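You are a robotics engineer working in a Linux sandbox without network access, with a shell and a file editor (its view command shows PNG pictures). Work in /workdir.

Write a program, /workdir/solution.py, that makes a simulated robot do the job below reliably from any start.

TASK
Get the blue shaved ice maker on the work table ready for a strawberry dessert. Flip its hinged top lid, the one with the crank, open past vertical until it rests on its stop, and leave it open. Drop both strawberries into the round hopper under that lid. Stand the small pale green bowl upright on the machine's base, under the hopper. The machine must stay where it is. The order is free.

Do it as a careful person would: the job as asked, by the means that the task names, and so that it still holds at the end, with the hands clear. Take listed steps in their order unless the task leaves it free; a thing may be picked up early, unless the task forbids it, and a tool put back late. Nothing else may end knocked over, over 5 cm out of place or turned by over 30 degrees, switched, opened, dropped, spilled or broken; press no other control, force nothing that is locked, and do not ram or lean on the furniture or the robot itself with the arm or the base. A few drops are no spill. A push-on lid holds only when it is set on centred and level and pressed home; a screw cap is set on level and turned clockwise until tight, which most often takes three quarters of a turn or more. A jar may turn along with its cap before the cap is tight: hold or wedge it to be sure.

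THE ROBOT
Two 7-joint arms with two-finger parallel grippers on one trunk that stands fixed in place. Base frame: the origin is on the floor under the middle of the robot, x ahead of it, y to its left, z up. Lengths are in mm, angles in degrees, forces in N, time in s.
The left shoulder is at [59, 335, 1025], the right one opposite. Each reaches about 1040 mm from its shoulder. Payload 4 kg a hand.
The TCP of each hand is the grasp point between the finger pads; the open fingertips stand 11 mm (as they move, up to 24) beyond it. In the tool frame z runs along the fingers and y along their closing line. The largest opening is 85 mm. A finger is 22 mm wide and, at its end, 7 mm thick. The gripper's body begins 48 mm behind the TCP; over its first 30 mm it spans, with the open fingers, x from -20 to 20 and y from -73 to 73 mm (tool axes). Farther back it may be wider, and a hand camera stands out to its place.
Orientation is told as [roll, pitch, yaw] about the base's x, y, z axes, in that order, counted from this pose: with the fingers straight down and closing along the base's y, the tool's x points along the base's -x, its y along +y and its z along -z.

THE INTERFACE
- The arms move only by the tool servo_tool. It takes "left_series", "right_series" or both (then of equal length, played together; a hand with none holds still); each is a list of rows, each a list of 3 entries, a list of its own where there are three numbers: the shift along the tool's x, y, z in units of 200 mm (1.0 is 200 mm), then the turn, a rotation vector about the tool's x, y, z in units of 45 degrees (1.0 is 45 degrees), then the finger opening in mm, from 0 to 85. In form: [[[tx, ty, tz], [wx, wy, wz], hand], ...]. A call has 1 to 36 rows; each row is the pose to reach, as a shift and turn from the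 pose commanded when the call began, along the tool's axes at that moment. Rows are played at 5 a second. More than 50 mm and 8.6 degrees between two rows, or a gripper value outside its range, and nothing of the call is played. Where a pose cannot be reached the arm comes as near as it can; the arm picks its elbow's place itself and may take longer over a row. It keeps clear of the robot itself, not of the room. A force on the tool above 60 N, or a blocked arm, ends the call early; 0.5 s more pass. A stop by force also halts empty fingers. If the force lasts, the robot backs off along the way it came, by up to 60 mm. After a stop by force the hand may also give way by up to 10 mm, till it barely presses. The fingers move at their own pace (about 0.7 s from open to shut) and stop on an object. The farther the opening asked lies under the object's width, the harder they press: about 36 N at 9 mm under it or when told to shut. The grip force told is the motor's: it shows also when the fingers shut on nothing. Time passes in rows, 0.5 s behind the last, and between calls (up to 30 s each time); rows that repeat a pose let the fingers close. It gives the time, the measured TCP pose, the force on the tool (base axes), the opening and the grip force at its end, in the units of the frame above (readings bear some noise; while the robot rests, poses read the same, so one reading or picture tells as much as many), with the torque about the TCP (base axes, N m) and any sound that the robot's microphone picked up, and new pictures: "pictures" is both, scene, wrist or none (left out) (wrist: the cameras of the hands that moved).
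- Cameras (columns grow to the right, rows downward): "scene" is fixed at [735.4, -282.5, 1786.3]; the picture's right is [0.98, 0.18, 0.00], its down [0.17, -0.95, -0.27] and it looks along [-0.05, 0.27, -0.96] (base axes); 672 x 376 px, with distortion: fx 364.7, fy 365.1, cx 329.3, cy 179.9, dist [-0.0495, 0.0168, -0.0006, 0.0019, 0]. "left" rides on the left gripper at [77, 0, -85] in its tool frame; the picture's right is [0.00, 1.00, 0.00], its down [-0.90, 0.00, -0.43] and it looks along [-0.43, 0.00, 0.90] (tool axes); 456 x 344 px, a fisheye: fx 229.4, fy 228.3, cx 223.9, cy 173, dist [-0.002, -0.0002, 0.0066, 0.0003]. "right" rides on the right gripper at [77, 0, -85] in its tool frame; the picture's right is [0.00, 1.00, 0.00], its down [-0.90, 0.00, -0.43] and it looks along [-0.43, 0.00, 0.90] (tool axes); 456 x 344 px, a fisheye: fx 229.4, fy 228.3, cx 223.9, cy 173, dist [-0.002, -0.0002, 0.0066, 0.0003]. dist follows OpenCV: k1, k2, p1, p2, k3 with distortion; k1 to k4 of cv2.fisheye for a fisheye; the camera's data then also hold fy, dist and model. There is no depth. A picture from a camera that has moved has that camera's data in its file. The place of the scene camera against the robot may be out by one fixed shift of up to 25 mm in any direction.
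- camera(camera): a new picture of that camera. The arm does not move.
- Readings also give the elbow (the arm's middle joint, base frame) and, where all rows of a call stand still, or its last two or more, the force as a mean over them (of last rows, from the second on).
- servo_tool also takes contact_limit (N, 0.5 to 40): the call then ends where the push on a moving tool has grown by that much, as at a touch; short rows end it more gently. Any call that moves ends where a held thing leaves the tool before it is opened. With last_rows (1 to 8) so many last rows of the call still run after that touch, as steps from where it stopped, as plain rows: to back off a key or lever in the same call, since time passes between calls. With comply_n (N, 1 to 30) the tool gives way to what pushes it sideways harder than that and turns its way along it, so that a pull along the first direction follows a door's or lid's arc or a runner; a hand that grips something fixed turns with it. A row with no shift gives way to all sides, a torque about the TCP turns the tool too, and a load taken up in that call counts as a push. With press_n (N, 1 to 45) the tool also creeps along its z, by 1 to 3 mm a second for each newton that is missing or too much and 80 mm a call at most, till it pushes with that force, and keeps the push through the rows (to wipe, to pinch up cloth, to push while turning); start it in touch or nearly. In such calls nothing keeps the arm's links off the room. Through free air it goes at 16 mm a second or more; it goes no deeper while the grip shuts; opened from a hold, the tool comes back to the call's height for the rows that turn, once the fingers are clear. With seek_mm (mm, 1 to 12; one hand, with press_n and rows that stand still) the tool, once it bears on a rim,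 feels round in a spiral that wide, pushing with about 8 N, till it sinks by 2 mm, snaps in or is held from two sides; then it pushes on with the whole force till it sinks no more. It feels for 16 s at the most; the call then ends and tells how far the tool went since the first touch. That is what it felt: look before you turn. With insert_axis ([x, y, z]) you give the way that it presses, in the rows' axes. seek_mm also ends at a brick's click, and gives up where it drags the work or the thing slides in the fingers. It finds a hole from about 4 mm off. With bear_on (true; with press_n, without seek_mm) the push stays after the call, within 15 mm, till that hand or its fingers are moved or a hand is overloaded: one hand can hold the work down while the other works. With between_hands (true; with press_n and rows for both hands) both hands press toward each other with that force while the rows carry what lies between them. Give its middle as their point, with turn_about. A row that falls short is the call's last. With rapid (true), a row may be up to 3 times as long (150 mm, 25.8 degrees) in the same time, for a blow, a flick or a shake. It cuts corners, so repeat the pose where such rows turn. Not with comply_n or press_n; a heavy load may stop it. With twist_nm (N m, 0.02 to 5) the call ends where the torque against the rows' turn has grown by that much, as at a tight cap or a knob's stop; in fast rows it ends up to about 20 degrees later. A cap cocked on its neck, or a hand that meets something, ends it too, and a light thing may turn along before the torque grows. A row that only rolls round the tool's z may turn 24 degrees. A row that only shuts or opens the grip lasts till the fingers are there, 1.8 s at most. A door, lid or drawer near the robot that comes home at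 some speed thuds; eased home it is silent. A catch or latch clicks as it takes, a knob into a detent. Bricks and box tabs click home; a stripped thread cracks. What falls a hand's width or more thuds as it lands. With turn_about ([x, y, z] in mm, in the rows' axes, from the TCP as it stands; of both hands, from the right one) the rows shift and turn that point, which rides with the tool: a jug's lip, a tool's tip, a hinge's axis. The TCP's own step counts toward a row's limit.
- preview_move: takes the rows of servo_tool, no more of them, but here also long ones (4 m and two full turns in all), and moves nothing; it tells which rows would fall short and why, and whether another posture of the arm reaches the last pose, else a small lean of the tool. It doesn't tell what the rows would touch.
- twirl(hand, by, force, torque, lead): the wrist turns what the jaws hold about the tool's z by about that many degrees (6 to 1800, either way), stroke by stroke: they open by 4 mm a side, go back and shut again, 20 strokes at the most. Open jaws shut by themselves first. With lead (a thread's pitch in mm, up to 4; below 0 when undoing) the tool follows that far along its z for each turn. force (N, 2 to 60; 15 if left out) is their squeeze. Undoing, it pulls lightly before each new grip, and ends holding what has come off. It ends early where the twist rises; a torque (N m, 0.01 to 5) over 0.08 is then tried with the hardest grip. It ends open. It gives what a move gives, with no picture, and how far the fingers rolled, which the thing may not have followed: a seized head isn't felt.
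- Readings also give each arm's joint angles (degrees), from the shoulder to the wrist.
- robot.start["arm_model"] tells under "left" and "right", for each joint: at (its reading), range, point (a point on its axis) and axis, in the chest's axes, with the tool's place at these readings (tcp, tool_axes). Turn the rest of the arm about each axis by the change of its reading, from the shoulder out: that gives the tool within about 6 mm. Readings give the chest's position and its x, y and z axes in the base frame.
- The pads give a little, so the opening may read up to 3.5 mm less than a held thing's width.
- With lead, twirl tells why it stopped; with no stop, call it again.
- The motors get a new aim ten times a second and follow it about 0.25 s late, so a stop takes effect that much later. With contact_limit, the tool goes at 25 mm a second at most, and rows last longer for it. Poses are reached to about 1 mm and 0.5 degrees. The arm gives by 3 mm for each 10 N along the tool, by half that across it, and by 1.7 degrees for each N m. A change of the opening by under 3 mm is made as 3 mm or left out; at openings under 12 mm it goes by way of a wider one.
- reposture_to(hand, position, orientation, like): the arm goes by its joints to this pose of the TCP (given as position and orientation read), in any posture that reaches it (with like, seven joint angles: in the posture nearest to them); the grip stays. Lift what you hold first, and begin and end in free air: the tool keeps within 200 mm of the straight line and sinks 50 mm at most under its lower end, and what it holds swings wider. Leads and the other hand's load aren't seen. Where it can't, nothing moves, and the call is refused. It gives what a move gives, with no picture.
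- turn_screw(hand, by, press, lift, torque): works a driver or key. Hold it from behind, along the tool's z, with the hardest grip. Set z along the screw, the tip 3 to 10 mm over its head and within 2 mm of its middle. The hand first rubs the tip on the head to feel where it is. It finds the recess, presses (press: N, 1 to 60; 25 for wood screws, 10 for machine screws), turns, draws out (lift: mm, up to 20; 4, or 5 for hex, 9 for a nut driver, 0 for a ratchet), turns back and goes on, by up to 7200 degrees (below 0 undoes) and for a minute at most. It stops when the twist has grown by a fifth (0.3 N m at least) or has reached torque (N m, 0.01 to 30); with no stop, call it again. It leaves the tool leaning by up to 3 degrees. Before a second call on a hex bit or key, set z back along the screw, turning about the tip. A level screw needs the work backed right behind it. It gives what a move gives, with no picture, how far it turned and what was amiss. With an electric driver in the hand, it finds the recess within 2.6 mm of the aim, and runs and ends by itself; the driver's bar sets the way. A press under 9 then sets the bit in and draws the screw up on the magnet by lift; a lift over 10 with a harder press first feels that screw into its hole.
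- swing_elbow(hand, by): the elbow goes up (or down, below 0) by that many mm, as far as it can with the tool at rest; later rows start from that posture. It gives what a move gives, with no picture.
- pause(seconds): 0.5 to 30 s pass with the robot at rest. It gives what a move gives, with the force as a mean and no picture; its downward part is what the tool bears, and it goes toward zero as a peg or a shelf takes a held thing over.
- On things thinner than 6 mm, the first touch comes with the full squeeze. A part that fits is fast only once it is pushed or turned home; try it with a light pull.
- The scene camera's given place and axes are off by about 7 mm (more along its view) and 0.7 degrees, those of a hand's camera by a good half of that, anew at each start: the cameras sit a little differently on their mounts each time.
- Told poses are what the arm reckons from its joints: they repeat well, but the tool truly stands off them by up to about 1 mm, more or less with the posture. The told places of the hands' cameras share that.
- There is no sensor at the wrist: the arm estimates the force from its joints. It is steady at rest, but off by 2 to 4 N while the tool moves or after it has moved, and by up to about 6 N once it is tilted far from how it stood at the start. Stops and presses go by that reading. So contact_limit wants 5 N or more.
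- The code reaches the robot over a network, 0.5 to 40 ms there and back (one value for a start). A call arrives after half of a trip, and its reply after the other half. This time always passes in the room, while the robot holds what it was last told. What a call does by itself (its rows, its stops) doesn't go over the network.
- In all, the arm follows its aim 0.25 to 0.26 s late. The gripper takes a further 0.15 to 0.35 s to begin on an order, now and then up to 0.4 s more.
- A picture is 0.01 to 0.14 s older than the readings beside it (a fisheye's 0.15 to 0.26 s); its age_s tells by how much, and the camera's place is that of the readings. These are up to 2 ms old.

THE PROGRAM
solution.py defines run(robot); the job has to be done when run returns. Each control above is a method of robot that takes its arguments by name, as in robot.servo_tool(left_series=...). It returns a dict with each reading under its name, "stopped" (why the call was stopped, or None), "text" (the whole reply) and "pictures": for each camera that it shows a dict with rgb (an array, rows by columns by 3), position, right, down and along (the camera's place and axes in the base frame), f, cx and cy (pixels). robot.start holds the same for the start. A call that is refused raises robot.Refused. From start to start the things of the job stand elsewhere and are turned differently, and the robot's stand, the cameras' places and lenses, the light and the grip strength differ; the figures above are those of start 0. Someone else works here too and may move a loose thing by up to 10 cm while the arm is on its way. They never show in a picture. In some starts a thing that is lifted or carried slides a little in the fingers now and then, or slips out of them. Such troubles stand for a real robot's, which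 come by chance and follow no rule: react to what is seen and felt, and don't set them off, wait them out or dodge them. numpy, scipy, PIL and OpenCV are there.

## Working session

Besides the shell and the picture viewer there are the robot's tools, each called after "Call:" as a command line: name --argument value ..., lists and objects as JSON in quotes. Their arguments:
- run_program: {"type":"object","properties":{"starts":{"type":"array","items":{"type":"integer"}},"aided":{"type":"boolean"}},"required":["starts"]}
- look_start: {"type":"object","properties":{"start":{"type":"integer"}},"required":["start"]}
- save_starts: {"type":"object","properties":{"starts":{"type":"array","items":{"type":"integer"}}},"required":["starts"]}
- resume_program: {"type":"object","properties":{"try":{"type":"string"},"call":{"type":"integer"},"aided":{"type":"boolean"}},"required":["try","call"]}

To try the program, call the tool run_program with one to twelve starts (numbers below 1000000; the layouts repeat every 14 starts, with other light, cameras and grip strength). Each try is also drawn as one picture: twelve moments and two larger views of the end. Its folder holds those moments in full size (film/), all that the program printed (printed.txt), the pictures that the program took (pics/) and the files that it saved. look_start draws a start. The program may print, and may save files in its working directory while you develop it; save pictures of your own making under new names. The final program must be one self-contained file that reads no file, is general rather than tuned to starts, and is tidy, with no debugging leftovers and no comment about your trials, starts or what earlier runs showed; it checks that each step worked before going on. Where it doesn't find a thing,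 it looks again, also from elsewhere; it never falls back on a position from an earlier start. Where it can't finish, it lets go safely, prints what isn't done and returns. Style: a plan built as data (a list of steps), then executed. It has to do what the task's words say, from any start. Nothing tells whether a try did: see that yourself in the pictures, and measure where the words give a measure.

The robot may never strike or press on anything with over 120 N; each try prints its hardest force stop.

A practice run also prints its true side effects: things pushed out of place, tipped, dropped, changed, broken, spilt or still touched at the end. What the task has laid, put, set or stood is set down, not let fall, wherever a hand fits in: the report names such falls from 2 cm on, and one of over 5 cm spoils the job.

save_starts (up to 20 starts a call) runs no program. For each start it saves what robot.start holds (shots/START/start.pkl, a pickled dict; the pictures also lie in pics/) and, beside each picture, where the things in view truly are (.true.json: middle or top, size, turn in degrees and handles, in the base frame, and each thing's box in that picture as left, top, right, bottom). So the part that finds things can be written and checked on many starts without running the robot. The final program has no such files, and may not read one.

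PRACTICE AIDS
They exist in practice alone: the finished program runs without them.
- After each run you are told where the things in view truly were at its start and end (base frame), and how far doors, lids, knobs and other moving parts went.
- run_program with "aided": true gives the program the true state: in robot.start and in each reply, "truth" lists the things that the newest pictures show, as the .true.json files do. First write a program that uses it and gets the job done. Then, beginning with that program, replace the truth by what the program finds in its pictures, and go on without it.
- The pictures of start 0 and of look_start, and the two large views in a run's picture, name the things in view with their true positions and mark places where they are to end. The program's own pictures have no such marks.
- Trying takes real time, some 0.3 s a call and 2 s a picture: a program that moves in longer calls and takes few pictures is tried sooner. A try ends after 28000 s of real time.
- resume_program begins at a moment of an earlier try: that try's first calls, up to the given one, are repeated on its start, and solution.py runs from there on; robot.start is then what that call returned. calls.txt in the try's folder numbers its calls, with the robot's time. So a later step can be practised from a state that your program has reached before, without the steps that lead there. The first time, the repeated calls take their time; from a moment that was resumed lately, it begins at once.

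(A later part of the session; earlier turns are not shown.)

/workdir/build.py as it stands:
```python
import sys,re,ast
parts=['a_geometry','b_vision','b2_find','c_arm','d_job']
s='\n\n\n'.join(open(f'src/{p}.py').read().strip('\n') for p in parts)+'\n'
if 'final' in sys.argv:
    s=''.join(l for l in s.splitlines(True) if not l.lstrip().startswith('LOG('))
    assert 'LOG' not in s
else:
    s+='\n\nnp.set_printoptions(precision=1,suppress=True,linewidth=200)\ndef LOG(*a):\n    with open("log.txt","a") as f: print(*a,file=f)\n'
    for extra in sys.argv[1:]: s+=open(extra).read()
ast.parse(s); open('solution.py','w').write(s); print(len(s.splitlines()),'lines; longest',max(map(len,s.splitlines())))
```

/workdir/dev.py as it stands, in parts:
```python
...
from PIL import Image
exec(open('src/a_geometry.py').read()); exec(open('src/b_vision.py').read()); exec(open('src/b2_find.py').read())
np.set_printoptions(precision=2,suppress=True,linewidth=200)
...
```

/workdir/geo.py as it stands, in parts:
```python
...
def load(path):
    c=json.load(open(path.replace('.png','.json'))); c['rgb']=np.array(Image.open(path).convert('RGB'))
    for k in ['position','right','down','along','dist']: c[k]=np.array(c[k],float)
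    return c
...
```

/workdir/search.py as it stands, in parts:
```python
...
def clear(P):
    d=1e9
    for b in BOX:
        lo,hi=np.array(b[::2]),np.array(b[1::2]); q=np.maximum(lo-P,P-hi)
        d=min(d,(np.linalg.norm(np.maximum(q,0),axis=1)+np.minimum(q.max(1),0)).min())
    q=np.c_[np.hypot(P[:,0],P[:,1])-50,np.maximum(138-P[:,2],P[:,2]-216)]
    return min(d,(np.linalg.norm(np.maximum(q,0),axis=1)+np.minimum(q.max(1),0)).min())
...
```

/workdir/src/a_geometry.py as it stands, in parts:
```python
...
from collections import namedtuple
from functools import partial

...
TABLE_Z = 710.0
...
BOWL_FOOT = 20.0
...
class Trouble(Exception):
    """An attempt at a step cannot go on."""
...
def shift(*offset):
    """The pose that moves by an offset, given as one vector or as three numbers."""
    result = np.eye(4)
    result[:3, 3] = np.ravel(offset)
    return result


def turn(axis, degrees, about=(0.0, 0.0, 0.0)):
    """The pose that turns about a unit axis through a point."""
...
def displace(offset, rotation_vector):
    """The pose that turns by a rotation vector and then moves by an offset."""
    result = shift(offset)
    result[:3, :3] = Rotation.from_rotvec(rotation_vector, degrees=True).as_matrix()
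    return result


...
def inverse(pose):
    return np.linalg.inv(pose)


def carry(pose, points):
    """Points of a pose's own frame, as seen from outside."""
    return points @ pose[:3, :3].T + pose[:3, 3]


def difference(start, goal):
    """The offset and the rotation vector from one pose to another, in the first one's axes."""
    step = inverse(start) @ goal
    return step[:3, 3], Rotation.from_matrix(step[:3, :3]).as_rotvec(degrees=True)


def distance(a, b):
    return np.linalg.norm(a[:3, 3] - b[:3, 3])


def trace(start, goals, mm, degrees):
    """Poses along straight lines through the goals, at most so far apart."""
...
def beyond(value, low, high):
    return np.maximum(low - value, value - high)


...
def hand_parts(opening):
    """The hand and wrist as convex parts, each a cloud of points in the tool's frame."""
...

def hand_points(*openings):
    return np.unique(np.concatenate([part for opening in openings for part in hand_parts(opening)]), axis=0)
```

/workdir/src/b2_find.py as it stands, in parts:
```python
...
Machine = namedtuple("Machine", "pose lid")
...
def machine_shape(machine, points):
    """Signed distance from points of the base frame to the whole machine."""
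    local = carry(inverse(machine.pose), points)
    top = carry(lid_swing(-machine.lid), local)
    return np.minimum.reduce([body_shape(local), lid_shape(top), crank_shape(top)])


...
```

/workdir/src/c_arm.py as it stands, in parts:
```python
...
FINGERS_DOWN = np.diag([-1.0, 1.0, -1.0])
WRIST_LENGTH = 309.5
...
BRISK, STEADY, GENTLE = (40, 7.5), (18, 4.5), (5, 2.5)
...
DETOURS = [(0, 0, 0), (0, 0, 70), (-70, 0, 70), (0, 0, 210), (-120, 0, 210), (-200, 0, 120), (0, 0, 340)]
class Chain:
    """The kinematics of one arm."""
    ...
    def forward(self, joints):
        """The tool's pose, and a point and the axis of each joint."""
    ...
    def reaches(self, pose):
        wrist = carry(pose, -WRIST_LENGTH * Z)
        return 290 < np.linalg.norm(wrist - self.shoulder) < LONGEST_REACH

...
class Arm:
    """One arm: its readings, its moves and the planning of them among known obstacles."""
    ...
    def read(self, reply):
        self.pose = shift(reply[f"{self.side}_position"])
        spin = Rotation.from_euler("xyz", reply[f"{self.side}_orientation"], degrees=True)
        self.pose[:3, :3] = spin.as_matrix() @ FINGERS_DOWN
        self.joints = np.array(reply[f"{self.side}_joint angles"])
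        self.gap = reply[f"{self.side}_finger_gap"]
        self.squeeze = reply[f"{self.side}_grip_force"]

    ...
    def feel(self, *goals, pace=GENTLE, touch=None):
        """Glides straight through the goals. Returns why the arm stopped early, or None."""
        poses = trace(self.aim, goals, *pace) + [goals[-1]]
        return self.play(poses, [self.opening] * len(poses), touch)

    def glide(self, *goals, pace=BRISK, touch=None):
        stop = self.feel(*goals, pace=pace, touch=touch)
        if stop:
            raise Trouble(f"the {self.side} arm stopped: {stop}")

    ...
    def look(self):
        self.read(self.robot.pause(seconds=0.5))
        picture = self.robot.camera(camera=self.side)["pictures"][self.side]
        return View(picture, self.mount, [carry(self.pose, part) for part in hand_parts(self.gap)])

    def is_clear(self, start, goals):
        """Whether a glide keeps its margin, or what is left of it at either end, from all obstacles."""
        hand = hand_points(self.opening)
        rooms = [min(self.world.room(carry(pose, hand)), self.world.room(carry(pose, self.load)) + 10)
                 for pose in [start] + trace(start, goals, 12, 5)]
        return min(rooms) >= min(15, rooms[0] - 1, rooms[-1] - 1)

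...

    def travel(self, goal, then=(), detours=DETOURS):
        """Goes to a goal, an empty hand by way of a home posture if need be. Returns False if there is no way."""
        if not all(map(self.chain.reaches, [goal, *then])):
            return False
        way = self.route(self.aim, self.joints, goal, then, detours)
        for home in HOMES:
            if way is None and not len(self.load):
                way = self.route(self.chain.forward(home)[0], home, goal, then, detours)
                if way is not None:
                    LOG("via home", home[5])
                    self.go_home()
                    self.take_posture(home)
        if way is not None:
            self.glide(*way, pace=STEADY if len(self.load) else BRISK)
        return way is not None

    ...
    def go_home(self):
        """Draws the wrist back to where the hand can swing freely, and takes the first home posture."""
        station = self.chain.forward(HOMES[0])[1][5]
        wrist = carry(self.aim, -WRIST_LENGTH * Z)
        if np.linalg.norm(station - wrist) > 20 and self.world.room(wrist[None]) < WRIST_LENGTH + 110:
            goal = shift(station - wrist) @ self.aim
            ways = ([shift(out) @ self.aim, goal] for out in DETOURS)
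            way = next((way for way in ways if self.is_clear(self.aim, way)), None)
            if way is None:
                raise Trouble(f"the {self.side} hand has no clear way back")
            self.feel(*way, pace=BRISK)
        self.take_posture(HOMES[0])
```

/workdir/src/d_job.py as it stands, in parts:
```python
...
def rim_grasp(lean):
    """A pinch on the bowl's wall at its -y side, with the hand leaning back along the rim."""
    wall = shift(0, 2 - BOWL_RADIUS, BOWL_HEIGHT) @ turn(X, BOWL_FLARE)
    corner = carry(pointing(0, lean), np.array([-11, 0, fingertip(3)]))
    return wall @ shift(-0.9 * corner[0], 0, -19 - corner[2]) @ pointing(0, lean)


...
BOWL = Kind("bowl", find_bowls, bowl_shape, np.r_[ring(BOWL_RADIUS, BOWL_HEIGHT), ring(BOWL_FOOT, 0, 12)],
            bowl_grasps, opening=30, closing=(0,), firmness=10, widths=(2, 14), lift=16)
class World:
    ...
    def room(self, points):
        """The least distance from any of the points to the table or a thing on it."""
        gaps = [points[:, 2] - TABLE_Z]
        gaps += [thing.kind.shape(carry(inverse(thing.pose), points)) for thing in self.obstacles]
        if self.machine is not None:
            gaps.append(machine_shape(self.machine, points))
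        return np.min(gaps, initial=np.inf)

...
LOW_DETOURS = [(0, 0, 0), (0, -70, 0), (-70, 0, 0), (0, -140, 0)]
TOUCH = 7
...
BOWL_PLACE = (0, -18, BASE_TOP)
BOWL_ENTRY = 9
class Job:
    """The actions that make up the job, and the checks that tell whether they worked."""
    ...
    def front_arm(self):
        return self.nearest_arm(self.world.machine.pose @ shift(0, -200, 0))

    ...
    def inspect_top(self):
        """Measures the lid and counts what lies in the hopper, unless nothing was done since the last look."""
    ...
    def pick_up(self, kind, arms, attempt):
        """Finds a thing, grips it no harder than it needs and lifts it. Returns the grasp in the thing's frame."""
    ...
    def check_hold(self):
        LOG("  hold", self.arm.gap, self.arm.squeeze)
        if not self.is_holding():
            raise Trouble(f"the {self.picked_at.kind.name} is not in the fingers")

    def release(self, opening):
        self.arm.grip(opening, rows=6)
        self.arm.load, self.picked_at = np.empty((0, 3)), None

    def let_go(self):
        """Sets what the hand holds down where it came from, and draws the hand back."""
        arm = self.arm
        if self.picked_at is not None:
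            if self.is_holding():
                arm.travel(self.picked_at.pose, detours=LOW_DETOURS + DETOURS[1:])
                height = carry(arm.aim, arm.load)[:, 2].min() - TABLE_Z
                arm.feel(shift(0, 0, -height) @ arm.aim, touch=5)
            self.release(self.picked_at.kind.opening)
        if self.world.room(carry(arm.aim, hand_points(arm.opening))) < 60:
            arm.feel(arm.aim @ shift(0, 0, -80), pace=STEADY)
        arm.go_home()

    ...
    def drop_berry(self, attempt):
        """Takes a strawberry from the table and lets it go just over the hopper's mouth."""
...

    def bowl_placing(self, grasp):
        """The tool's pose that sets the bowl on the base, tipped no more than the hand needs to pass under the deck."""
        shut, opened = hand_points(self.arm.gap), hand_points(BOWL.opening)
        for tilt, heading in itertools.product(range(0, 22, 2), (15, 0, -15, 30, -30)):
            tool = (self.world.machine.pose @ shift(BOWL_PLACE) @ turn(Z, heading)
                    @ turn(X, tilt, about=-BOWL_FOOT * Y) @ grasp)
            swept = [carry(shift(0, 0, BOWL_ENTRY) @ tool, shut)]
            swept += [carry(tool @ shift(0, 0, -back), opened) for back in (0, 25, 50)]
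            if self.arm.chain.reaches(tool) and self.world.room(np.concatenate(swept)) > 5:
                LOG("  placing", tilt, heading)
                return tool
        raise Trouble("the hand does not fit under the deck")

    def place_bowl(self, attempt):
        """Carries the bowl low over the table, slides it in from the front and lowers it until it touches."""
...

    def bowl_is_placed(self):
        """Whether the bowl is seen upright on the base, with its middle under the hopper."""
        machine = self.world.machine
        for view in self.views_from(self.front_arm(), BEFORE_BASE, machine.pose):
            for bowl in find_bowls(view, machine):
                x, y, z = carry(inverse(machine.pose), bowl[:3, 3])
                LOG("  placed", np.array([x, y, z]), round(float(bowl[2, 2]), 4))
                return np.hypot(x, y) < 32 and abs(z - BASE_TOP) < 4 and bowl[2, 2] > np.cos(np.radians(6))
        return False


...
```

Call:
run_program --starts '[100,101,102,103,104,105,106]'

```text
start 100: the program ran to its end; ended at 266 s after 135 calls; force stops 0; side effects: none; picture: runs/009_start100/film.png
truly, at the start (base frame, mm): ice hopper lid middle [830.0, -103.0, 920.0], turned to -0.0 degrees (shut 0.0, open 95.0); strawberry middle [806.0, 104.0, 725.0], turned 139.0 degrees; ice hopper top [830.0, -100.0, 853.0], turned 0.0 degrees; strawberry middle [908.0, 413.0, 725.0], turned 147.0 degrees; small side bowl middle [844.0, -285.0, 731.0], turned 2.0 degrees; shaved ice stand top [830.0, -120.0, 722.0], turned 0.0 degrees
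truly, at the end (base frame, mm): ice hopper lid middle [830.0, -30.0, 974.0], turned to 95.0 degrees (shut 0.0, open 95.0); strawberry middle [839.0, -93.0, 867.0], turned -150.0 degrees; ice hopper top [830.0, -100.0, 853.0], turned 0.0 degrees; strawberry middle [831.0, -123.0, 866.0], turned 89.0 degrees; small side bowl middle [831.0, -117.0, 743.0], turned 2.0 degrees
truly, parts that move: ice hopper lid turns from 0 (shut) to 95 (open) degrees: -0 at the start, -0 to 95 on the way, 95 at the end; shaved ice crank turns from 0 (shut) to 360 (open) degrees: -0 at the start, -0.3 to -0 on the way, -0.3 at the end; dumpling press leaf turns from 0 (shut) to 180 (open) degrees: -0 at the start, -0 to -0 on the way, -0 at the end; rice cooker start key slides from 0 (shut) to 2 (open) mm: -0 at the start, -0 to -0 on the way, -0 at the end; hot water unlock key slides from 0 (shut) to 2 (open) mm: -0 at the start, -0 to -0 on the way, -0 at the end
The machine is ready.

start 101: the program ran to its end; ended at 262 s after 131 calls; force stops 0; side effects: none; picture: runs/009_start101/film.png
truly, at the start (base frame, mm): ice hopper lid middle [780.0, -3.0, 920.0], turned to -0.0 degrees (shut 0.0, open 95.0); strawberry middle [766.0, 169.0, 725.0], turned 142.0 degrees; strawberry middle [683.0, 141.0, 725.0], turned 91.0 degrees; small side bowl middle [757.0, -188.0, 731.0], turned 117.0 degrees; shaved ice stand top [780.0, -20.0, 722.0], turned 0.0 degrees
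truly, at the end (base frame, mm): ice hopper lid middle [780.0, 70.0, 974.0], turned to 95.0 degrees (shut 0.0, open 95.0); strawberry middle [779.0, -1.0, 867.0], turned -132.0 degrees; ice hopper top [780.0, 0.0, 853.0], turned 0.0 degrees; strawberry middle [806.0, -11.0, 869.0], turned 139.0 degrees; small side bowl middle [780.0, -17.0, 743.0], turned 134.0 degrees; shaved ice stand top [780.0, -20.0, 722.0], turned 0.0 degrees; shaved ice crank middle [823.0, 104.0, 968.0], turned to -0.3 degrees (shut 0.0, open 360.0)
truly, parts that move: ice hopper lid turns from 0 (shut) to 95 (open) degrees: -0 at the start, -0 to 95 on the way, 95 at the end; shaved ice crank turns from 0 (shut) to 360 (open) degrees: -0 at the start, -0.3 to -0 on the way, -0.3 at the end; dumpling press leaf turns from 0 (shut) to 180 (open) degrees: -0 at the start, -0 to -0 on the way, -0 at the end
The machine is ready.

start 102: the program ran to its end; ended at 538 s after 280 calls; force stops 0; side effects: none; picture: runs/009_start102/film.png
truly, at the start (base frame, mm): ice hopper lid middle [880.0, -53.0, 920.0], turned to -0.0 degrees (shut 0.0, open 95.0); strawberry middle [811.0, 72.0, 725.0], turned -162.0 degrees; ice hopper top [880.0, -50.0, 853.0], turned 0.0 degrees; strawberry middle [931.0, 107.0, 725.0], turned 125.0 degrees; small side bowl middle [844.0, -310.0, 731.0], turned 72.0 degrees; shaved ice stand top [880.0, -70.0, 722.0], turned 0.0 degrees
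truly, at the end (base frame, mm): ice hopper lid middle [880.0, 20.0, 974.0], turned to 95.0 degrees (shut 0.0, open 95.0); strawberry middle [886.0, -76.0, 866.0], turned 133.0 degrees; ice hopper top [880.0, -50.0, 853.0], turned 0.0 degrees; strawberry middle [889.0, -35.0, 866.0], turned -59.0 degrees; small side bowl middle [852.0, -310.0, 731.0], turned 63.0 degrees
truly, parts that move: ice hopper lid turns from 0 (shut) to 95 (open) degrees: -0 at the start, -0 to 95 on the way, 95 at the end; shaved ice crank turns from 0 (shut) to 360 (open) degrees: -0 at the start, -0.2 to -0 on the way, -0.2 at the end; dumpling press leaf turns from 0 (shut) to 180 (open) degrees: -0 at the start, -0 to -0 on the way, -0 at the end
Trouble while trying to stand the bowl on the base under the hopper: there is no way to the machine's front
Trouble while trying to stand the bowl on the base under the hopper: there is no way to the machine's front
Trouble while trying to stand the bowl on the base under the hopper: there is no way to the machine's front
Trouble while trying to stand the bowl on the base under the hopper: there is no way to the machine's front
Trouble while trying to stand the bowl on the base under the hopper: there is no way to the machine's front
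Not done: stand the bowl on the base under the hopper

start 103: the program ran to its end; ended at 284 s after 138 calls; force stops 0; side effects: none; picture: runs/009_start103/film.png
truly, at the start (base frame, mm): ice hopper lid middle [830.0, -53.0, 920.0], turned to -0.0 degrees (shut 0.0, open 95.0); strawberry middle [692.0, 121.0, 725.0], turned -21.0 degrees; strawberry middle [879.0, 195.0, 725.0], turned -10.0 degrees; small side bowl middle [744.0, -435.0, 731.0], turned 53.0 degrees; shaved ice stand top [830.0, -70.0, 722.0], turned 0.0 degrees
truly, at the end (base frame, mm): ice hopper lid middle [830.0, 20.0, 974.0], turned to 95.0 degrees (shut 0.0, open 95.0); strawberry middle [835.0, -24.0, 866.0], turned 54.0 degrees; ice hopper top [830.0, -50.0, 853.0], turned 0.0 degrees; strawberry middle [832.0, -78.0, 867.0], turned -102.0 degrees; small side bowl middle [832.0, -68.0, 743.0], turned 55.0 degrees
truly, parts that move: ice hopper lid turns from 0 (shut) to 95 (open) degrees: -0 at the start, -0 to 95 on the way, 95 at the end; shaved ice crank turns from 0 (shut) to 360 (open) degrees: -0 at the start, -0.3 to -0 on the way, -0.3 at the end; dumpling press leaf turns from 0 (shut) to 180 (open) degrees: -0 at the start, -0 to -0 on the way, -0 at the end
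The machine is ready.

start 104: the program ran to its end; ended at 277 s after 140 calls; force stops 0; side effects: none; picture: runs/009_start104/film.png
truly, at the start (base frame, mm): ice hopper lid middle [830.0, -53.0, 920.0], turned to -0.0 degrees (shut 0.0, open 95.0); strawberry middle [664.0, 168.0, 725.0], turned -126.0 degrees; ice hopper top [830.0, -50.0, 853.0], turned 0.0 degrees; strawberry middle [878.0, 209.0, 725.0], turned -1.0 degrees; small side bowl middle [840.0, -333.0, 731.0], turned 31.0 degrees; shaved ice stand top [830.0, -70.0, 722.0], turned 0.0 degrees
truly, at the end (base frame, mm): ice hopper lid middle [830.0, 20.0, 974.0], turned to 95.0 degrees (shut 0.0, open 95.0); strawberry middle [835.0, -40.0, 867.0], turned -123.0 degrees; ice hopper top [830.0, -50.0, 853.0], turned 0.0 degrees; strawberry middle [827.0, -68.0, 866.0], turned -60.0 degrees; small side bowl middle [829.0, -66.0, 743.0], turned 47.0 degrees
truly, parts that move: ice hopper lid turns from 0 (shut) to 95 (open) degrees: -0 at the start, -0 to 95 on the way, 95 at the end; shaved ice crank turns from 0 (shut) to 360 (open) degrees: -0 at the start, -0.3 to -0 on the way, -0.3 at the end; dumpling press leaf turns from 0 (shut) to 180 (open) degrees: -0 at the start, -0 to -0 on the way, -0 at the end
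The machine is ready.

start 105: the program ran to its end; ended at 267 s after 134 calls; force stops 0; side effects: none; picture: runs/009_start105/film.png
truly, at the start (base frame, mm): ice hopper lid middle [780.0, -3.0, 920.0], turned to -0.0 degrees (shut 0.0, open 95.0); strawberry middle [658.0, 20.0, 725.0], turned -49.0 degrees; strawberry middle [786.0, 174.0, 725.0], turned -90.0 degrees; small side bowl middle [671.0, -275.0, 731.0], turned -32.0 degrees; shaved ice stand top [780.0, -20.0, 722.0], turned 0.0 degrees
truly, at the end (base frame, mm): ice hopper lid middle [780.0, 70.0, 974.0], turned to 95.0 degrees (shut 0.0, open 95.0); strawberry middle [770.0, -13.0, 866.0], turned -81.0 degrees; ice hopper top [780.0, 0.0, 853.0], turned 0.0 degrees; strawberry middle [799.0, -9.0, 868.0], turned -70.0 degrees; small side bowl middle [781.0, -18.0, 743.0], turned -16.0 degrees; shaved ice stand top [780.0, -20.0, 722.0], turned 0.0 degrees; shaved ice crank middle [823.0, 104.0, 968.0], turned to -0.3 degrees (shut 0.0, open 360.0)
truly, parts that move: ice hopper lid turns from 0 (shut) to 95 (open) degrees: -0 at the start, -0 to 95 on the way, 95 at the end; shaved ice crank turns from 0 (shut) to 360 (open) degrees: -0 at the start, -0.3 to -0 on the way, -0.3 at the end; dumpling press leaf turns from 0 (shut) to 180 (open) degrees: -0 at the start, -0 to -0 on the way, -0 at the end
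The machine is ready.

start 106: the program ran to its end; ended at 265 s after 140 calls; force stops 0; side effects: none; picture: runs/009_start106/film.png
truly, at the start (base frame, mm): ice hopper lid middle [830.0, -103.0, 920.0], turned to -0.0 degrees (shut 0.0, open 95.0); strawberry middle [693.0, 19.0, 725.0], turned 26.0 degrees; ice hopper top [830.0, -100.0, 853.0], turned 0.0 degrees; strawberry middle [680.0, 301.0, 725.0], turned -83.0 degrees; small side bowl middle [873.0, -271.0, 731.0], turned 170.0 degrees; shaved ice stand top [830.0, -120.0, 722.0], turned 0.0 degrees
truly, at the end (base frame, mm): ice hopper lid middle [830.0, -30.0, 974.0], turned to 95.0 degrees (shut 0.0, open 95.0); strawberry middle [838.0, -111.0, 868.0], turned -9.0 degrees; ice hopper top [830.0, -100.0, 853.0], turned 0.0 degrees; strawberry middle [828.0, -77.0, 867.0], turned 114.0 degrees; small side bowl middle [829.0, -117.0, 743.0], turned 177.0 degrees; shaved ice stand top [830.0, -120.0, 722.0], turned 0.0 degrees
truly, parts that move: ice hopper lid turns from 0 (shut) to 95 (open) degrees: -0 at the start, -0 to 95 on the way, 95 at the end; shaved ice crank turns from 0 (shut) to 360 (open) degrees: -0 at the start, -0.3 to -0 on the way, -0.3 at the end; dumpling press leaf turns from 0 (shut) to 180 (open) degrees: -0 at the start, -0 to -0 on the way, -0 at the end
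The machine is ready.
```

```bash
cd /workdir; sed -n '/STEP stand/,$p' runs/009_start102/log.txt | head -24; grep -h "placing\|in hand\|down\|via home\|drop [0-9]" runs/009_start10[013456]/log.txt | sort | uniq -c | sort -k2 | head -50; grep -h "^lid" runs/009*/log.txt | cut -d' ' -f2 | sort | uniq -c | tr '\n' ' '; python - <<'E'
import pickle
d=pickle.load(open('/workdir/shots/4/start.pkl','rb')); print(d['arm_model']['right']['range'])
E
```

```text
STEP stand the bowl on the base under the hopper 0
  sight ('b', 834.1, -298.0, 716.1, 10)
  sight ('b', 844.5, -308.7, 710.0, 0)
  sight ('b', 844.8, -308.7, 710.0, 0)
  sight ('b', 844.5, -309.1, 710.0, 0)
  sight ('b', 844.4, -309.1, 710.0, 0)
  grip 0 5.6 35.3
  hold 5.6 35.3
  hold 5.6 35.2
  placing 8 15
via home -40.0
STEP stand the bowl on the base under the hopper 1
  sight ('b', 847.2, -308.9, 710.0, 0)
  sight ('b', 846.0, -308.5, 710.0, 0)
  sight ('b', 846.0, -308.8, 710.0, 0)
  sight ('b', 845.8, -309.1, 710.0, 0)
  grip 0 5.3 34.3
  hold 5.3 34.3
  hold 5.3 34.6
  placing 8 15
via home -40.0
STEP stand the bowl on the base under the hopper 2
  sight ('b', 843.7, -301.1, 710.0, 0)
  sight ('b', 848.1, -307.6, 710.0, 0)
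      1   down True [ 0.1 -0.3 -0. ]
      1   down True [ 0.6 -0.3  0.2]
      1   down True [ 0.7 -0.  -0.2]
      1   down True [ 0.8 -0.5  2.3]
      1   down True [ 1.  -0.6  2.4]
      1   down True [ 1.1 -0.9 -1.8]
     12   drop 60 0
      1   in hand [ 1.5  0.3 -0.9] [1.6 0.7 0. ] 145
      1   in hand [ 1.6  0.5 -0.6] [ 0.6 -0.6  0. ] 156
      1   in hand [ 1.9 -0.5  1.4] [1.4 2.  0. ] 177
      1   in hand [ 2.1 -1.1  0.2] [-0.7  0.9 -0. ] 167
      1   in hand [ 3.5 -1.  -0.4] [-1.6 -0.5 -0. ] 158
      1   in hand [0.7 0.5 1.6] [2.7 0.6 0. ] 176
      1   placing 4 30
      1   placing 6 15
      3   placing 6 30
      6   placing 8 15
      1   placing 8 30
      5 via home -40.0
      1 94.4       4 94.7       5 94.8       6 94.9       8 95.0       2 95.1       1 95.2       1 95.3 [[-175.0, 175.0], [-126.0, 126.0], [-175.0, 175.0], [2.0, 145.0], [-175.0, 175.0], [-117.0, 117.0], [-175.0, 175.0]]
```

```bash
cd /workdir; cat > mock.py <<'E'
import pickle,sys,time,numpy as np
src='\n'.join(open(f'src/{p}.py').read() for p in ['a_geometry','b_vision','b2_find','c_arm','d_job'])
exec(src)
np.set_printoptions(precision=1,suppress=True,linewidth=200)
LOGS=[]
def LOG(*a): LOGS.append(' '.join(map(str,a)))
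START=pickle.load(open('shots/4/start.pkl','rb'))
class Robot:
    class Refused(Exception): pass
    def __init__(s):
        s.start=START; s.ch={k:Chain(START,k) for k in ('left','right')}
        s.J={k:np.array(START[k+'_joint angles']) for k in s.ch}; s.P={k:s.ch[k].forward(s.J[k])[0] for k in s.ch}
        s.open={k:85. for k in s.ch}; s.width=0; s.rows=0; s.hook=None; s.start=dict(START,**s.reply())
    def reply(s):
        d={'stopped':None}
        for k in s.ch:
            d[k+'_position']=s.P[k][:3,3]; d[k+'_orientation']=Rotation.from_matrix(s.P[k][:3,:3]@FINGERS_DOWN).as_euler('xyz',degrees=True)
            d[k+'_joint angles']=s.J[k]; d[k+'_finger_gap']=max(s.open[k],s.width); d[k+'_grip_force']=20 if s.open[k]<s.width else 0
        return d
    def pause(s,seconds): return s.reply()
    def track(s,k,goal):
        ch=s.ch[k]; j=s.J[k]
        for g in trace(s.P[k],[goal],20,5):
            for _ in range(3):
                pose,points,dirs=ch.forward(j)
                e=np.r_[(g[:3,3]-pose[:3,3])/300,Rotation.from_matrix(g[:3,:3]@pose[:3,:3].T).as_rotvec()]
                Jm=np.r_[np.cross(dirs,pose[:3,3]-points).T/300,dirs.T]; j=j+np.degrees(Jm.T@np.linalg.solve(Jm@Jm.T+2e-4*np.eye(6),e))
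        if np.abs(e).max()>.012 or beyond(j,*ch.limits.T).max()>0: LOG('STRAIN',k,j.round(),np.abs(e).max().round(3))
        s.J[k]=j; s.P[k]=goal
    def servo_tool(s,left_series=None,right_series=None,contact_limit=None):
        k='left' if left_series else 'right'; P0=s.P[k]
        for t,w,o in left_series or right_series:
            g=P0@displace(np.array(t)*200,np.array(w)*45)
            if np.abs(g-s.P[k]).max()>1e-6: s.track(k,g); s.hook and s.hook(k,g,o)
            s.open[k]=o; s.rows+=1
        return s.reply()
    def reposture_to(s,hand,position,orientation,like):
        s.J[hand]=np.array(like); s.P[hand]=s.ch[hand].forward(s.J[hand])[0]; return s.reply()
def setup(mxy,lid=95,yaw=0):
    r=Robot(); j=Job(r); LOGS.clear()
    for a in j.arms: a.go_home(); a.look=lambda:None
    j.world.machine=Machine(shift(*mxy,TABLE_Z)@turn(Z,yaw),lid); j.calibrated=True
    j.search=lambda arms,attempt:[None]
    return r,j
def fake(j,thing,others=()):
    def sight(view,kind,near): j.world.obstacles=list(others); return thing
    j.world.sight=sight
def fit_bowl(view,guess,*a): return guess@displace((1.5,0,1),(1.5,.5,0)),100
def measure_lid(view,m): return m
def count_in_hopper(v,m): return 2
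def find_bowls(v,m): return [m.pose@shift(BOWL_PLACE)]
def bowl(mxy,pose,yaw=0):
    r,j=setup(mxy,yaw=yaw); r.width=5; fake(j,pose)
    try: j.place_bowl(0); ok=j.bowl_is_placed(); j.inspect_top(); j.bowl_is_placed(); j.let_go(); return 'ok' if ok else 'nocheck'
    except Trouble as t: return str(t)
def berry(mxy,pose,others=(),yaw=0):
    r,j=setup(mxy,yaw=yaw); r.width=25; fake(j,pose,others)
    try: j.drop_berry(0); j.inspect_top(); j.let_go(); return 'ok'
    except Trouble as t: return str(t)
E
cat > t.py <<'E'
from mock import *
import mock
r,j=setup((880,-50)); a=j.arms[1]; j.arm=a; a.gap=5
for g in (rim_grasp(35),):
    t=j.bowl_placing(g); print(LOGS[-1],[np.linalg.norm(carry(p,-WRIST_LENGTH*Z)-a.chain.shoulder) for p in (t,shift(0,0,9)@t,shift(0,-130,9)@t)])
print(bowl((880,-50),shift(844,-309,710)),LOGS)
E
python t.py
```

```text
  placing 8 15 [np.float64(693.21727989682), np.float64(692.6431385431267), np.float64(700.9605887174362)]
ok ['  grip 0 5 20', '  hold 5 20', '  hold 5 20', '  placing 8 15', '  in hand [1.5 0.  1. ] [1.5 0.5 0. ] 100', '  hold 5 20', '  placing 8 15', '  hold 5 20', '  down False [ 0.  0. -6.]', '  placed [  0. -18.  12.] 1.0', '  placed [  0. -18.  12.] 1.0']
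```

```bash
cd /workdir; sed -n 96,122p runs/009_start102/calls.txt | cut -c1-170; grep -n "^lid\|survey" runs/009_start102/log.txt | head -5
```

```text
96 202.0 s servo_tool
97 202.9 s servo_tool
98 203.9 s pause
99 204.0 s camera
100 208.8 s servo_tool
101 209.8 s pause
102 209.9 s camera
103 213.5 s servo_tool
104 214.5 s pause
105 214.5 s camera
106 217.0 s servo_tool
107 218.5 s servo_tool
108 219.5 s servo_tool
109 220.8 s servo_tool
110 222.4 s servo_tool
111 225.3 s servo_tool
112 227.1 s servo_tool
113 230.0 s servo_tool
114 232.9 s reposture_to
115 236.3 s servo_tool
116 237.4 s pause
117 237.4 s camera
118 240.4 s servo_tool
119 244.7 s reposture_to
120 249.2 s reposture_to
121 252.4 s servo_tool
122 253.4 s pause
3:survey left [879.  -49.2] 0.09 [-1.  -1.7  2.2  0.   0.4 -0.2] 0.71
4:survey right [880.9 -49.6] 0.09 [ 2.1  1.3  2.5  0.1  0.1 -0.3] 0.73
6:lid 94.4 [ 0.6 -0.   0. ] 0.78 [354, 347, 350, 345, 436, 435]
19:lid 94.9 [-2.   0.7 -0. ] 0.73 [242, 233, 245, 231, 266, 288]
34:lid 94.9 [-1.9  0.6 -0. ] 0.64 [244, 234, 244, 234, 219, 363]
```

```bash
cd /workdir; cat > t.py <<'E'
from mock import *
import mock
of=Chain.follow
def follow(s,j,goals):
    r=of(s,j,goals)
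    if r is None: LOG('follow fails from',j.round())
    return r
Chain.follow=follow
oc=Arm.is_clear
def clear(s,a,g):
    r=oc(s,a,g)
    if not r and len(s.load): LOG('unclear',[ (round(s.world.room(carry(p,hand_points(s.opening)))),round(s.world.room(carry(p,s.load)))) for p in [a]+trace(a,g,25,8)])
    return r
Arm.is_clear=clear
rng=np.random.default_rng(0)
for k in range(6):
    res=bowl((880.9,-49.6),shift(844.4+k,-309.1,710),0.09); print(res,[l for l in LOGS if 'follow' in l or 'uncl' in l or 'placing' in l][:3])
E
python t.py; grep -n "joint" runs/009_start102/pics/105_right.json | head -2; cat runs/009_start102/pics/105_right.json | head -c 600
```

```text
ok ['  placing 8 15', '  placing 8 15']
ok ['  placing 8 15', '  placing 8 15']
ok ['  placing 8 15', '  placing 8 15']
ok ['  placing 8 15', '  placing 8 15']
ok ['  placing 8 15', '  placing 8 15']
ok ['  placing 8 15', '  placing 8 15']grep: runs/009_start102/pics/105_right.json: No such file or directory
cat: runs/009_start102/pics/105_right.json: No such file or directory
```

```bash
cd /workdir; ls runs/009_start102/pics | tr '\n' ' ' | cut -c1-600; cat > src/x_dbg.py <<'E'
def run(robot):
    j=Job(robot); a=j.arm=j.arms[1]; j.world.machine=Machine(shift(880.9,-49.6,710)@turn(Z,.09),95)
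    a.opening=0; g=turn(Z,15)@rim_grasp(35); a.load=carry(inverse(g),BOWL.hull)
    print(a.joints,a.pose@inverse(g),a.gap)
    g=turn(Z,-90-np.degrees(np.arctan2(g[1,3],g[0,3])))@g
    e=shift(0,0,9)@j.bowl_placing(g); f=shift(0,-130,0)@e
    print(a.chain.shoulder,[a.chain.reaches(p) for p in (e,f)],a.is_clear(a.aim,[f]),a.chain.follow(a.joints,[f]),a.chain.follow(a.joints,[f,e]))
    print([ (round(j.world.room(carry(p,hand_points(0)))),round(j.world.room(carry(p,a.load)))) for p in [a.aim]+trace(a.aim,[f],25,8)])
E
python build.py src/x_dbg.py
```

```text
000_left.json 000_left.png 000_right.json 000_right.png 000_scene.json 000_scene.png 005_scene.json 005_scene.png 009_left.json 009_left.png 012_left.json 012_left.png 016_left.json 016_left.png 022_right.json 022_right.png 026_right.json 026_right.png 030_right.json 030_right.png 031_scene.json 031_scene.png 044_right.json 044_right.png 045_scene.json 045_scene.png 054_left.json 054_left.png 058_left.json 058_left.png 062_left.json 062_left.png 077_left.json 077_left.png 078_scene.json 078_scene.png 084_left.json 084_left.png 087_left.json 087_left.png 091_left.json 091_left.png 107_left.json
1093 lines; longest 152
```

Call:
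resume_program --try "009_start102" --call 107

```text
start 102: the program ran to its end; ended at 219 s after 0 calls; force stops 0; side effects: ice bowl is still touched; picture: runs/010_start102/film.png
truly, at the start (base frame, mm): ice hopper lid middle [880.0, -53.0, 920.0], turned to -0.0 degrees (shut 0.0, open 95.0); strawberry middle [811.0, 72.0, 725.0], turned -162.0 degrees; ice hopper top [880.0, -50.0, 853.0], turned 0.0 degrees; strawberry middle [931.0, 107.0, 725.0], turned 125.0 degrees; small side bowl middle [844.0, -310.0, 731.0], turned 72.0 degrees; shaved ice stand top [880.0, -70.0, 722.0], turned 0.0 degrees
truly, at the end (base frame, mm): ice hopper lid middle [880.0, 20.0, 974.0], turned to 95.0 degrees (shut 0.0, open 95.0); strawberry middle [886.0, -76.0, 866.0], turned 133.0 degrees; ice hopper top [880.0, -50.0, 853.0], turned 0.0 degrees; strawberry middle [889.0, -35.0, 866.0], turned -59.0 degrees; small side bowl middle [846.0, -310.0, 749.0], turned 69.0 degrees; shaved ice stand top [880.0, -70.0, 722.0], turned 0.0 degrees; sesame cup middle [1080.0, -330.0, 733.0], turned -90.0 degrees; radish piece middle [1050.0, -220.0, 755.0], turned -90.0 degrees; ridged grinding bowl middle [1060.0, -490.0, 741.0], turned -90.0 degrees; shaved ice maker middle [880.0, -50.0, 810.0], turned 0.0 degrees; wooden pestle middle [1060.0, -620.0, 724.0], turned -90.0 degrees; china radish grater middle [1080.0, -100.0, 723.0], turned -90.0 degrees; sake cup middle [1200.0, -380.0, 727.0], turned -90.0 degrees; brown egg middle [1217.0, -206.0, 741.0], turned -90.0 degrees; roasted soybean cup middle [1200.0, -550.0, 733.0], turned -90.0 degrees; brown egg middle [1240.0, -247.0, 741.0], turned -90.0 degrees
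truly, parts that move: ice hopper lid turns from 0 (shut) to 95 (open) degrees: -0 at the start, -0 to 95 on the way, 95 at the end; shaved ice crank turns from 0 (shut) to 360 (open) degrees: -0 at the start, -0.2 to -0 on the way, -0.2 at the end; dumpling press leaf turns from 0 (shut) to 180 (open) degrees: -0 at the start, -0 to -0 on the way, -0 at the end
[-22.8  74.  -21.5  46.3 -25.8  45.5  42.5] [[   1.    -0.     0.   844.4]
 [   0.     1.    -0.  -309.6]
 [  -0.     0.     1.   726.1]
 [   0.     0.     0.     1. ]] 5.6
[  59.2 -335.4 1025. ] [np.True_, np.False_] True [-12.1  86.7 -21.6  17.8 -26.7  61.8  33.1] [ -2.9  83.6 -21.2  25.5 -26.9  50.4  27.8]
[(38, 16), (38, 17), (38, 18), (39, 19), (39, 20), (39, 21)]
```

```bash
cd /workdir; python - <<'E'
s=open('src/d_job.py').read()
a=s.index('    def bowl_placing('); b=s.index('    def bowl_is_placed(')
s=s[:a]+'''    def bring_to_front(self, grasp):
        """Carries the bowl before the machine, tipped no more than the hand needs to pass under the deck.

        Returns the tool's pose that will set it on the base.
        """
        arm, machine = self.arm, self.world.machine.pose
        shut, opened = hand_points(arm.gap), hand_points(BOWL.opening)
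        for tilt, heading in itertools.product(range(0, 22, 2), (15, 0, -15, 30, -30)):
            tool = machine @ shift(BOWL_PLACE) @ turn(Z, heading) @ turn(X, tilt, about=-BOWL_FOOT * Y) @ grasp
            entry = shift(0, 0, BOWL_ENTRY) @ tool
            swept = [carry(entry, shut)] + [carry(tool @ shift(0, 0, -back), opened) for back in (0, 25, 50)]
            if (self.world.room(np.concatenate(swept)) > 5
                    and arm.travel(shift(-130 * machine[:3, 1]) @ entry, [entry, tool], LOW_DETOURS)):
                LOG("  placing", tilt, heading)
                return tool
        raise Trouble("there is no way under the deck")

    def place_bowl(self, attempt):
        """Carries the bowl low over the table, slides it in from the front and lowers it until it touches."""
        grasp = self.pick_up(BOWL, [self.front_arm()], attempt)
        # The bowl is round, so its frame may be turned until the fingers are on its -y side.
        grasp = turn(Z, -90 - np.degrees(np.arctan2(grasp[1, 1], grasp[0, 1]))) @ grasp
        arm = self.arm
        too_far = (arm.aim @ inverse(grasp))[0, 3] - self.world.machine.pose[0, 3]
        if too_far > 0 and arm.is_clear(arm.aim, [shift(-too_far, 0, 0) @ arm.aim]):
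            arm.glide(shift(-too_far, 0, 0) @ arm.aim, pace=STEADY)
        tool = self.bring_to_front(grasp)

        bowl, support = fit_bowl(arm.look(), arm.pose @ inverse(grasp), grasp[:3, 3], 4, 4, 8)
        LOG("  in hand", *difference(arm.pose @ inverse(grasp), bowl), support)
        self.check_hold()
        if support > 30:
            tool = self.bring_to_front(inverse(bowl) @ arm.pose)
        arm.glide(shift(0, 0, BOWL_ENTRY) @ tool, touch=TOUCH)
        self.check_hold()
        arm.feel(shift(0, 0, -6) @ tool, pace=(1.5, 1), touch=5)
        LOG("  down", arm.pose[:3, 3] - tool[:3, 3])
        self.release(BOWL.opening)
        arm.glide(arm.aim @ shift(0, 0, -70), pace=GENTLE)

'''+s[b:]
open('src/d_job.py','w').write(s)
E
cat > mc.py <<'E'
from mock import *
import mock,sys,collections
what=sys.argv[1]; N=int(sys.argv[2]); rng=np.random.default_rng(int(sys.argv[3]) if len(sys.argv)>3 else 0)
res=collections.Counter(); t0=time.time()
for k in range(N):
    mxy=np.array([rng.choice([780,830,880]),rng.choice([0,-50,-100])])+rng.normal(0,1,2); M=Machine(shift(*mxy,710),95)
    while True:
        p=np.r_[mxy+((rng.uniform(-165,120),rng.uniform(-540,-60)) if what=='bowl' else (rng.uniform(-190,150),rng.uniform(-150,600))),710]
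        if machine_shape(M,np.array([p+(0,0,8),p+(0,0,40)])).min()>(55 if what=='bowl' else 25) and p[1]<520: break
    t=time.time(); r=bowl(mxy,shift(p)) if what=='bowl' else berry(mxy,shift(p))
    res[r]+=1
    for l in LOGS:
        if 'placing' in l or 'drop' in l or 'via' in l: res[l]+=1
    if r!='ok' or any('STRAIN' in l for l in LOGS) or time.time()-t>15: print(mxy.round(),(p[:2]-mxy).round(),r,[l for l in LOGS if 'STRAIN' in l][:1],round(time.time()-t))
print(dict(res),round(time.time()-t0))
E
(OMP_NUM_THREADS=1 timeout 550 python mc.py bowl 100 > mc1.txt &  OMP_NUM_THREADS=1 timeout 550 python mc.py berry 100 > mc2.txt; wait); cat mc1.txt; echo; cat mc2.txt
```

```text
[880.   2.] [  92. -376.] ok ['STRAIN right [-27.  85. -62.  76.  89.  -4. -65.] 0.012'] 1
{'ok': 100, '  placing 8 15': 139, '  placing 6 30': 61, 'via home -40.0': 66, 'via home 35.0': 4} 59

[829.  -0.] [128. 118.] there is no way to the hopper [] 13
[829. -48.] [130. 124.] there is no way to the hopper [] 9
[781. -49.] [112.  19.] the strawberry is out of reach [] 0
[781. -50.] [121. -54.] there is no way to the hopper [] 16
[ 881. -100.] [ 121. -101.] there is no way to the hopper [] 15
[781.   0.] [131.  -1.] the strawberry is out of reach [] 0
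[780. -49.] [124. -36.] there is no way to the hopper [] 16
[880.   0.] [142. -69.] the strawberry is out of reach [] 0
[ 830. -100.] [ 25. 117.] there is no way to the hopper [] 5
[881. -50.] [ 114. -114.] there is no way to the hopper [] 15
[831. -51.] [105.  87.] the strawberry is out of reach [] 0
[ 781. -100.] [-38. 155.] there is no way to the hopper [] 8
{'ok': 88, '  drop 60 0': 88, 'there is no way to the hopper': 8, 'the strawberry is out of reach': 4} 144
```

```bash
cd /workdir; python - <<'E'
s=open('src/c_arm.py').read()
a=s.index('    def is_clear('); b=s.index('    def travel(')
s=s[:a]+'''    def room_at(self, pose):
        """How far the hand would be from the nearest obstacle. What it holds may come a little nearer."""
        return min(self.world.room(carry(pose, hand_points(self.opening))), self.world.room(carry(pose, self.load)) + 10)

    def clear_ways(self, start, goal, detours):
        """Ways to a goal with a detour at either end, the shortest first. Near a tight end the margin narrows."""
        ends = [(end, self.room_at(end) - 1) for end in (start, goal)]

        def is_clear(a, b):
            return all(self.room_at(pose) >= min(MARGIN, *(room + 0.08 * distance(pose, end) for end, room in ends))
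                       for pose in trace(a, [b], 12, 5))

        @cache
        def leaves(end, detour):
            via = shift(detour) @ ends[end][0]
            return (not any(detour) or self.chain.reaches(via)) and is_clear(ends[end][0], via)

        def length(pair):
            out, back = np.array(pair)
            return sum(map(np.linalg.norm, (out, back, goal[:3, 3] + back - start[:3, 3] - out)))

        for out, back in sorted(itertools.product(detours, detours), key=length):
            way = [shift(out) @ start, shift(back) @ goal, goal]
            if leaves(0, out) and leaves(1, back) and is_clear(*way[:2]):
                yield way

    def route(self, start, joints, goal, then, detours):
        """A clear way to a goal after which the arm can still do the glide 'then', or None."""
        ways = itertools.islice(self.clear_ways(start, goal, detours), 4)
        return next((way for way in ways if self.chain.follow(joints, [*way, *then]) is not None), None)

'''+s[b:]
s=s.replace('''            goal = shift(station - wrist) @ self.aim
            ways = ([shift(out) @ self.aim, goal] for out in DETOURS)
            way = next((way for way in ways if self.is_clear(self.aim, way)), None)
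''','''            way = next(self.clear_ways(self.aim, shift(station - wrist) @ self.aim, DETOURS), None)
''')
import re
s=re.sub(r"DETOURS = \[.*\]\n","DETOURS = list(itertools.product((0, -70, -160), (0, -80, 80), (0, 70, 200, 330)))\nMARGIN = 15\n",s)
open('src/c_arm.py','w').write(s)
s=open('src/a_geometry.py').read()
s=s.replace("from functools import partial","from functools import cache, partial")
s=s.replace('''def hand_points(*openings):
    return np.unique(np.concatenate([part for opening in openings for part in hand_parts(opening)]), axis=0)
''','''@cache
def hand_points(opening):
    return np.unique(np.concatenate(hand_parts(opening)), axis=0)
''')
open('src/a_geometry.py','w').write(s)
s=open('src/d_job.py').read()
s=s.replace('''        if too_far > 0 and arm.is_clear(arm.aim, [shift(-too_far, 0, 0) @ arm.aim]):
            arm.glide(shift(-too_far, 0, 0) @ arm.aim, pace=STEADY)
''','''        if too_far > 0:
            arm.travel(shift(-too_far, 0, 0) @ arm.aim, detours=[(0, 0, 0)])
''').replace("detours=LOW_DETOURS + DETOURS[1:]","detours=DETOURS")
s=s.replace("arm.travel(self.picked_at.pose, detours=DETOURS)","arm.travel(self.picked_at.pose)")
open('src/d_job.py','w').write(s)
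E
(OMP_NUM_THREADS=1 timeout 550 python mc.py bowl 100 > mc1.txt &  OMP_NUM_THREADS=1 timeout 550 python mc.py berry 100 > mc2.txt; wait); cat mc1.txt; echo; cat mc2.txt
```

```text
{'ok': 100, '  placing 8 15': 139, '  placing 6 30': 61, 'via home -40.0': 66, 'via home 35.0': 4} 69

[781. -49.] [112.  19.] the strawberry is out of reach [] 0
[781.   0.] [131.  -1.] the strawberry is out of reach [] 0
[880.   0.] [142. -69.] the strawberry is out of reach [] 0
[831. -51.] [105.  87.] the strawberry is out of reach [] 0
{'ok': 96, '  drop 60 0': 96, 'via home 35.0': 1, 'the strawberry is out of reach': 4} 41
```

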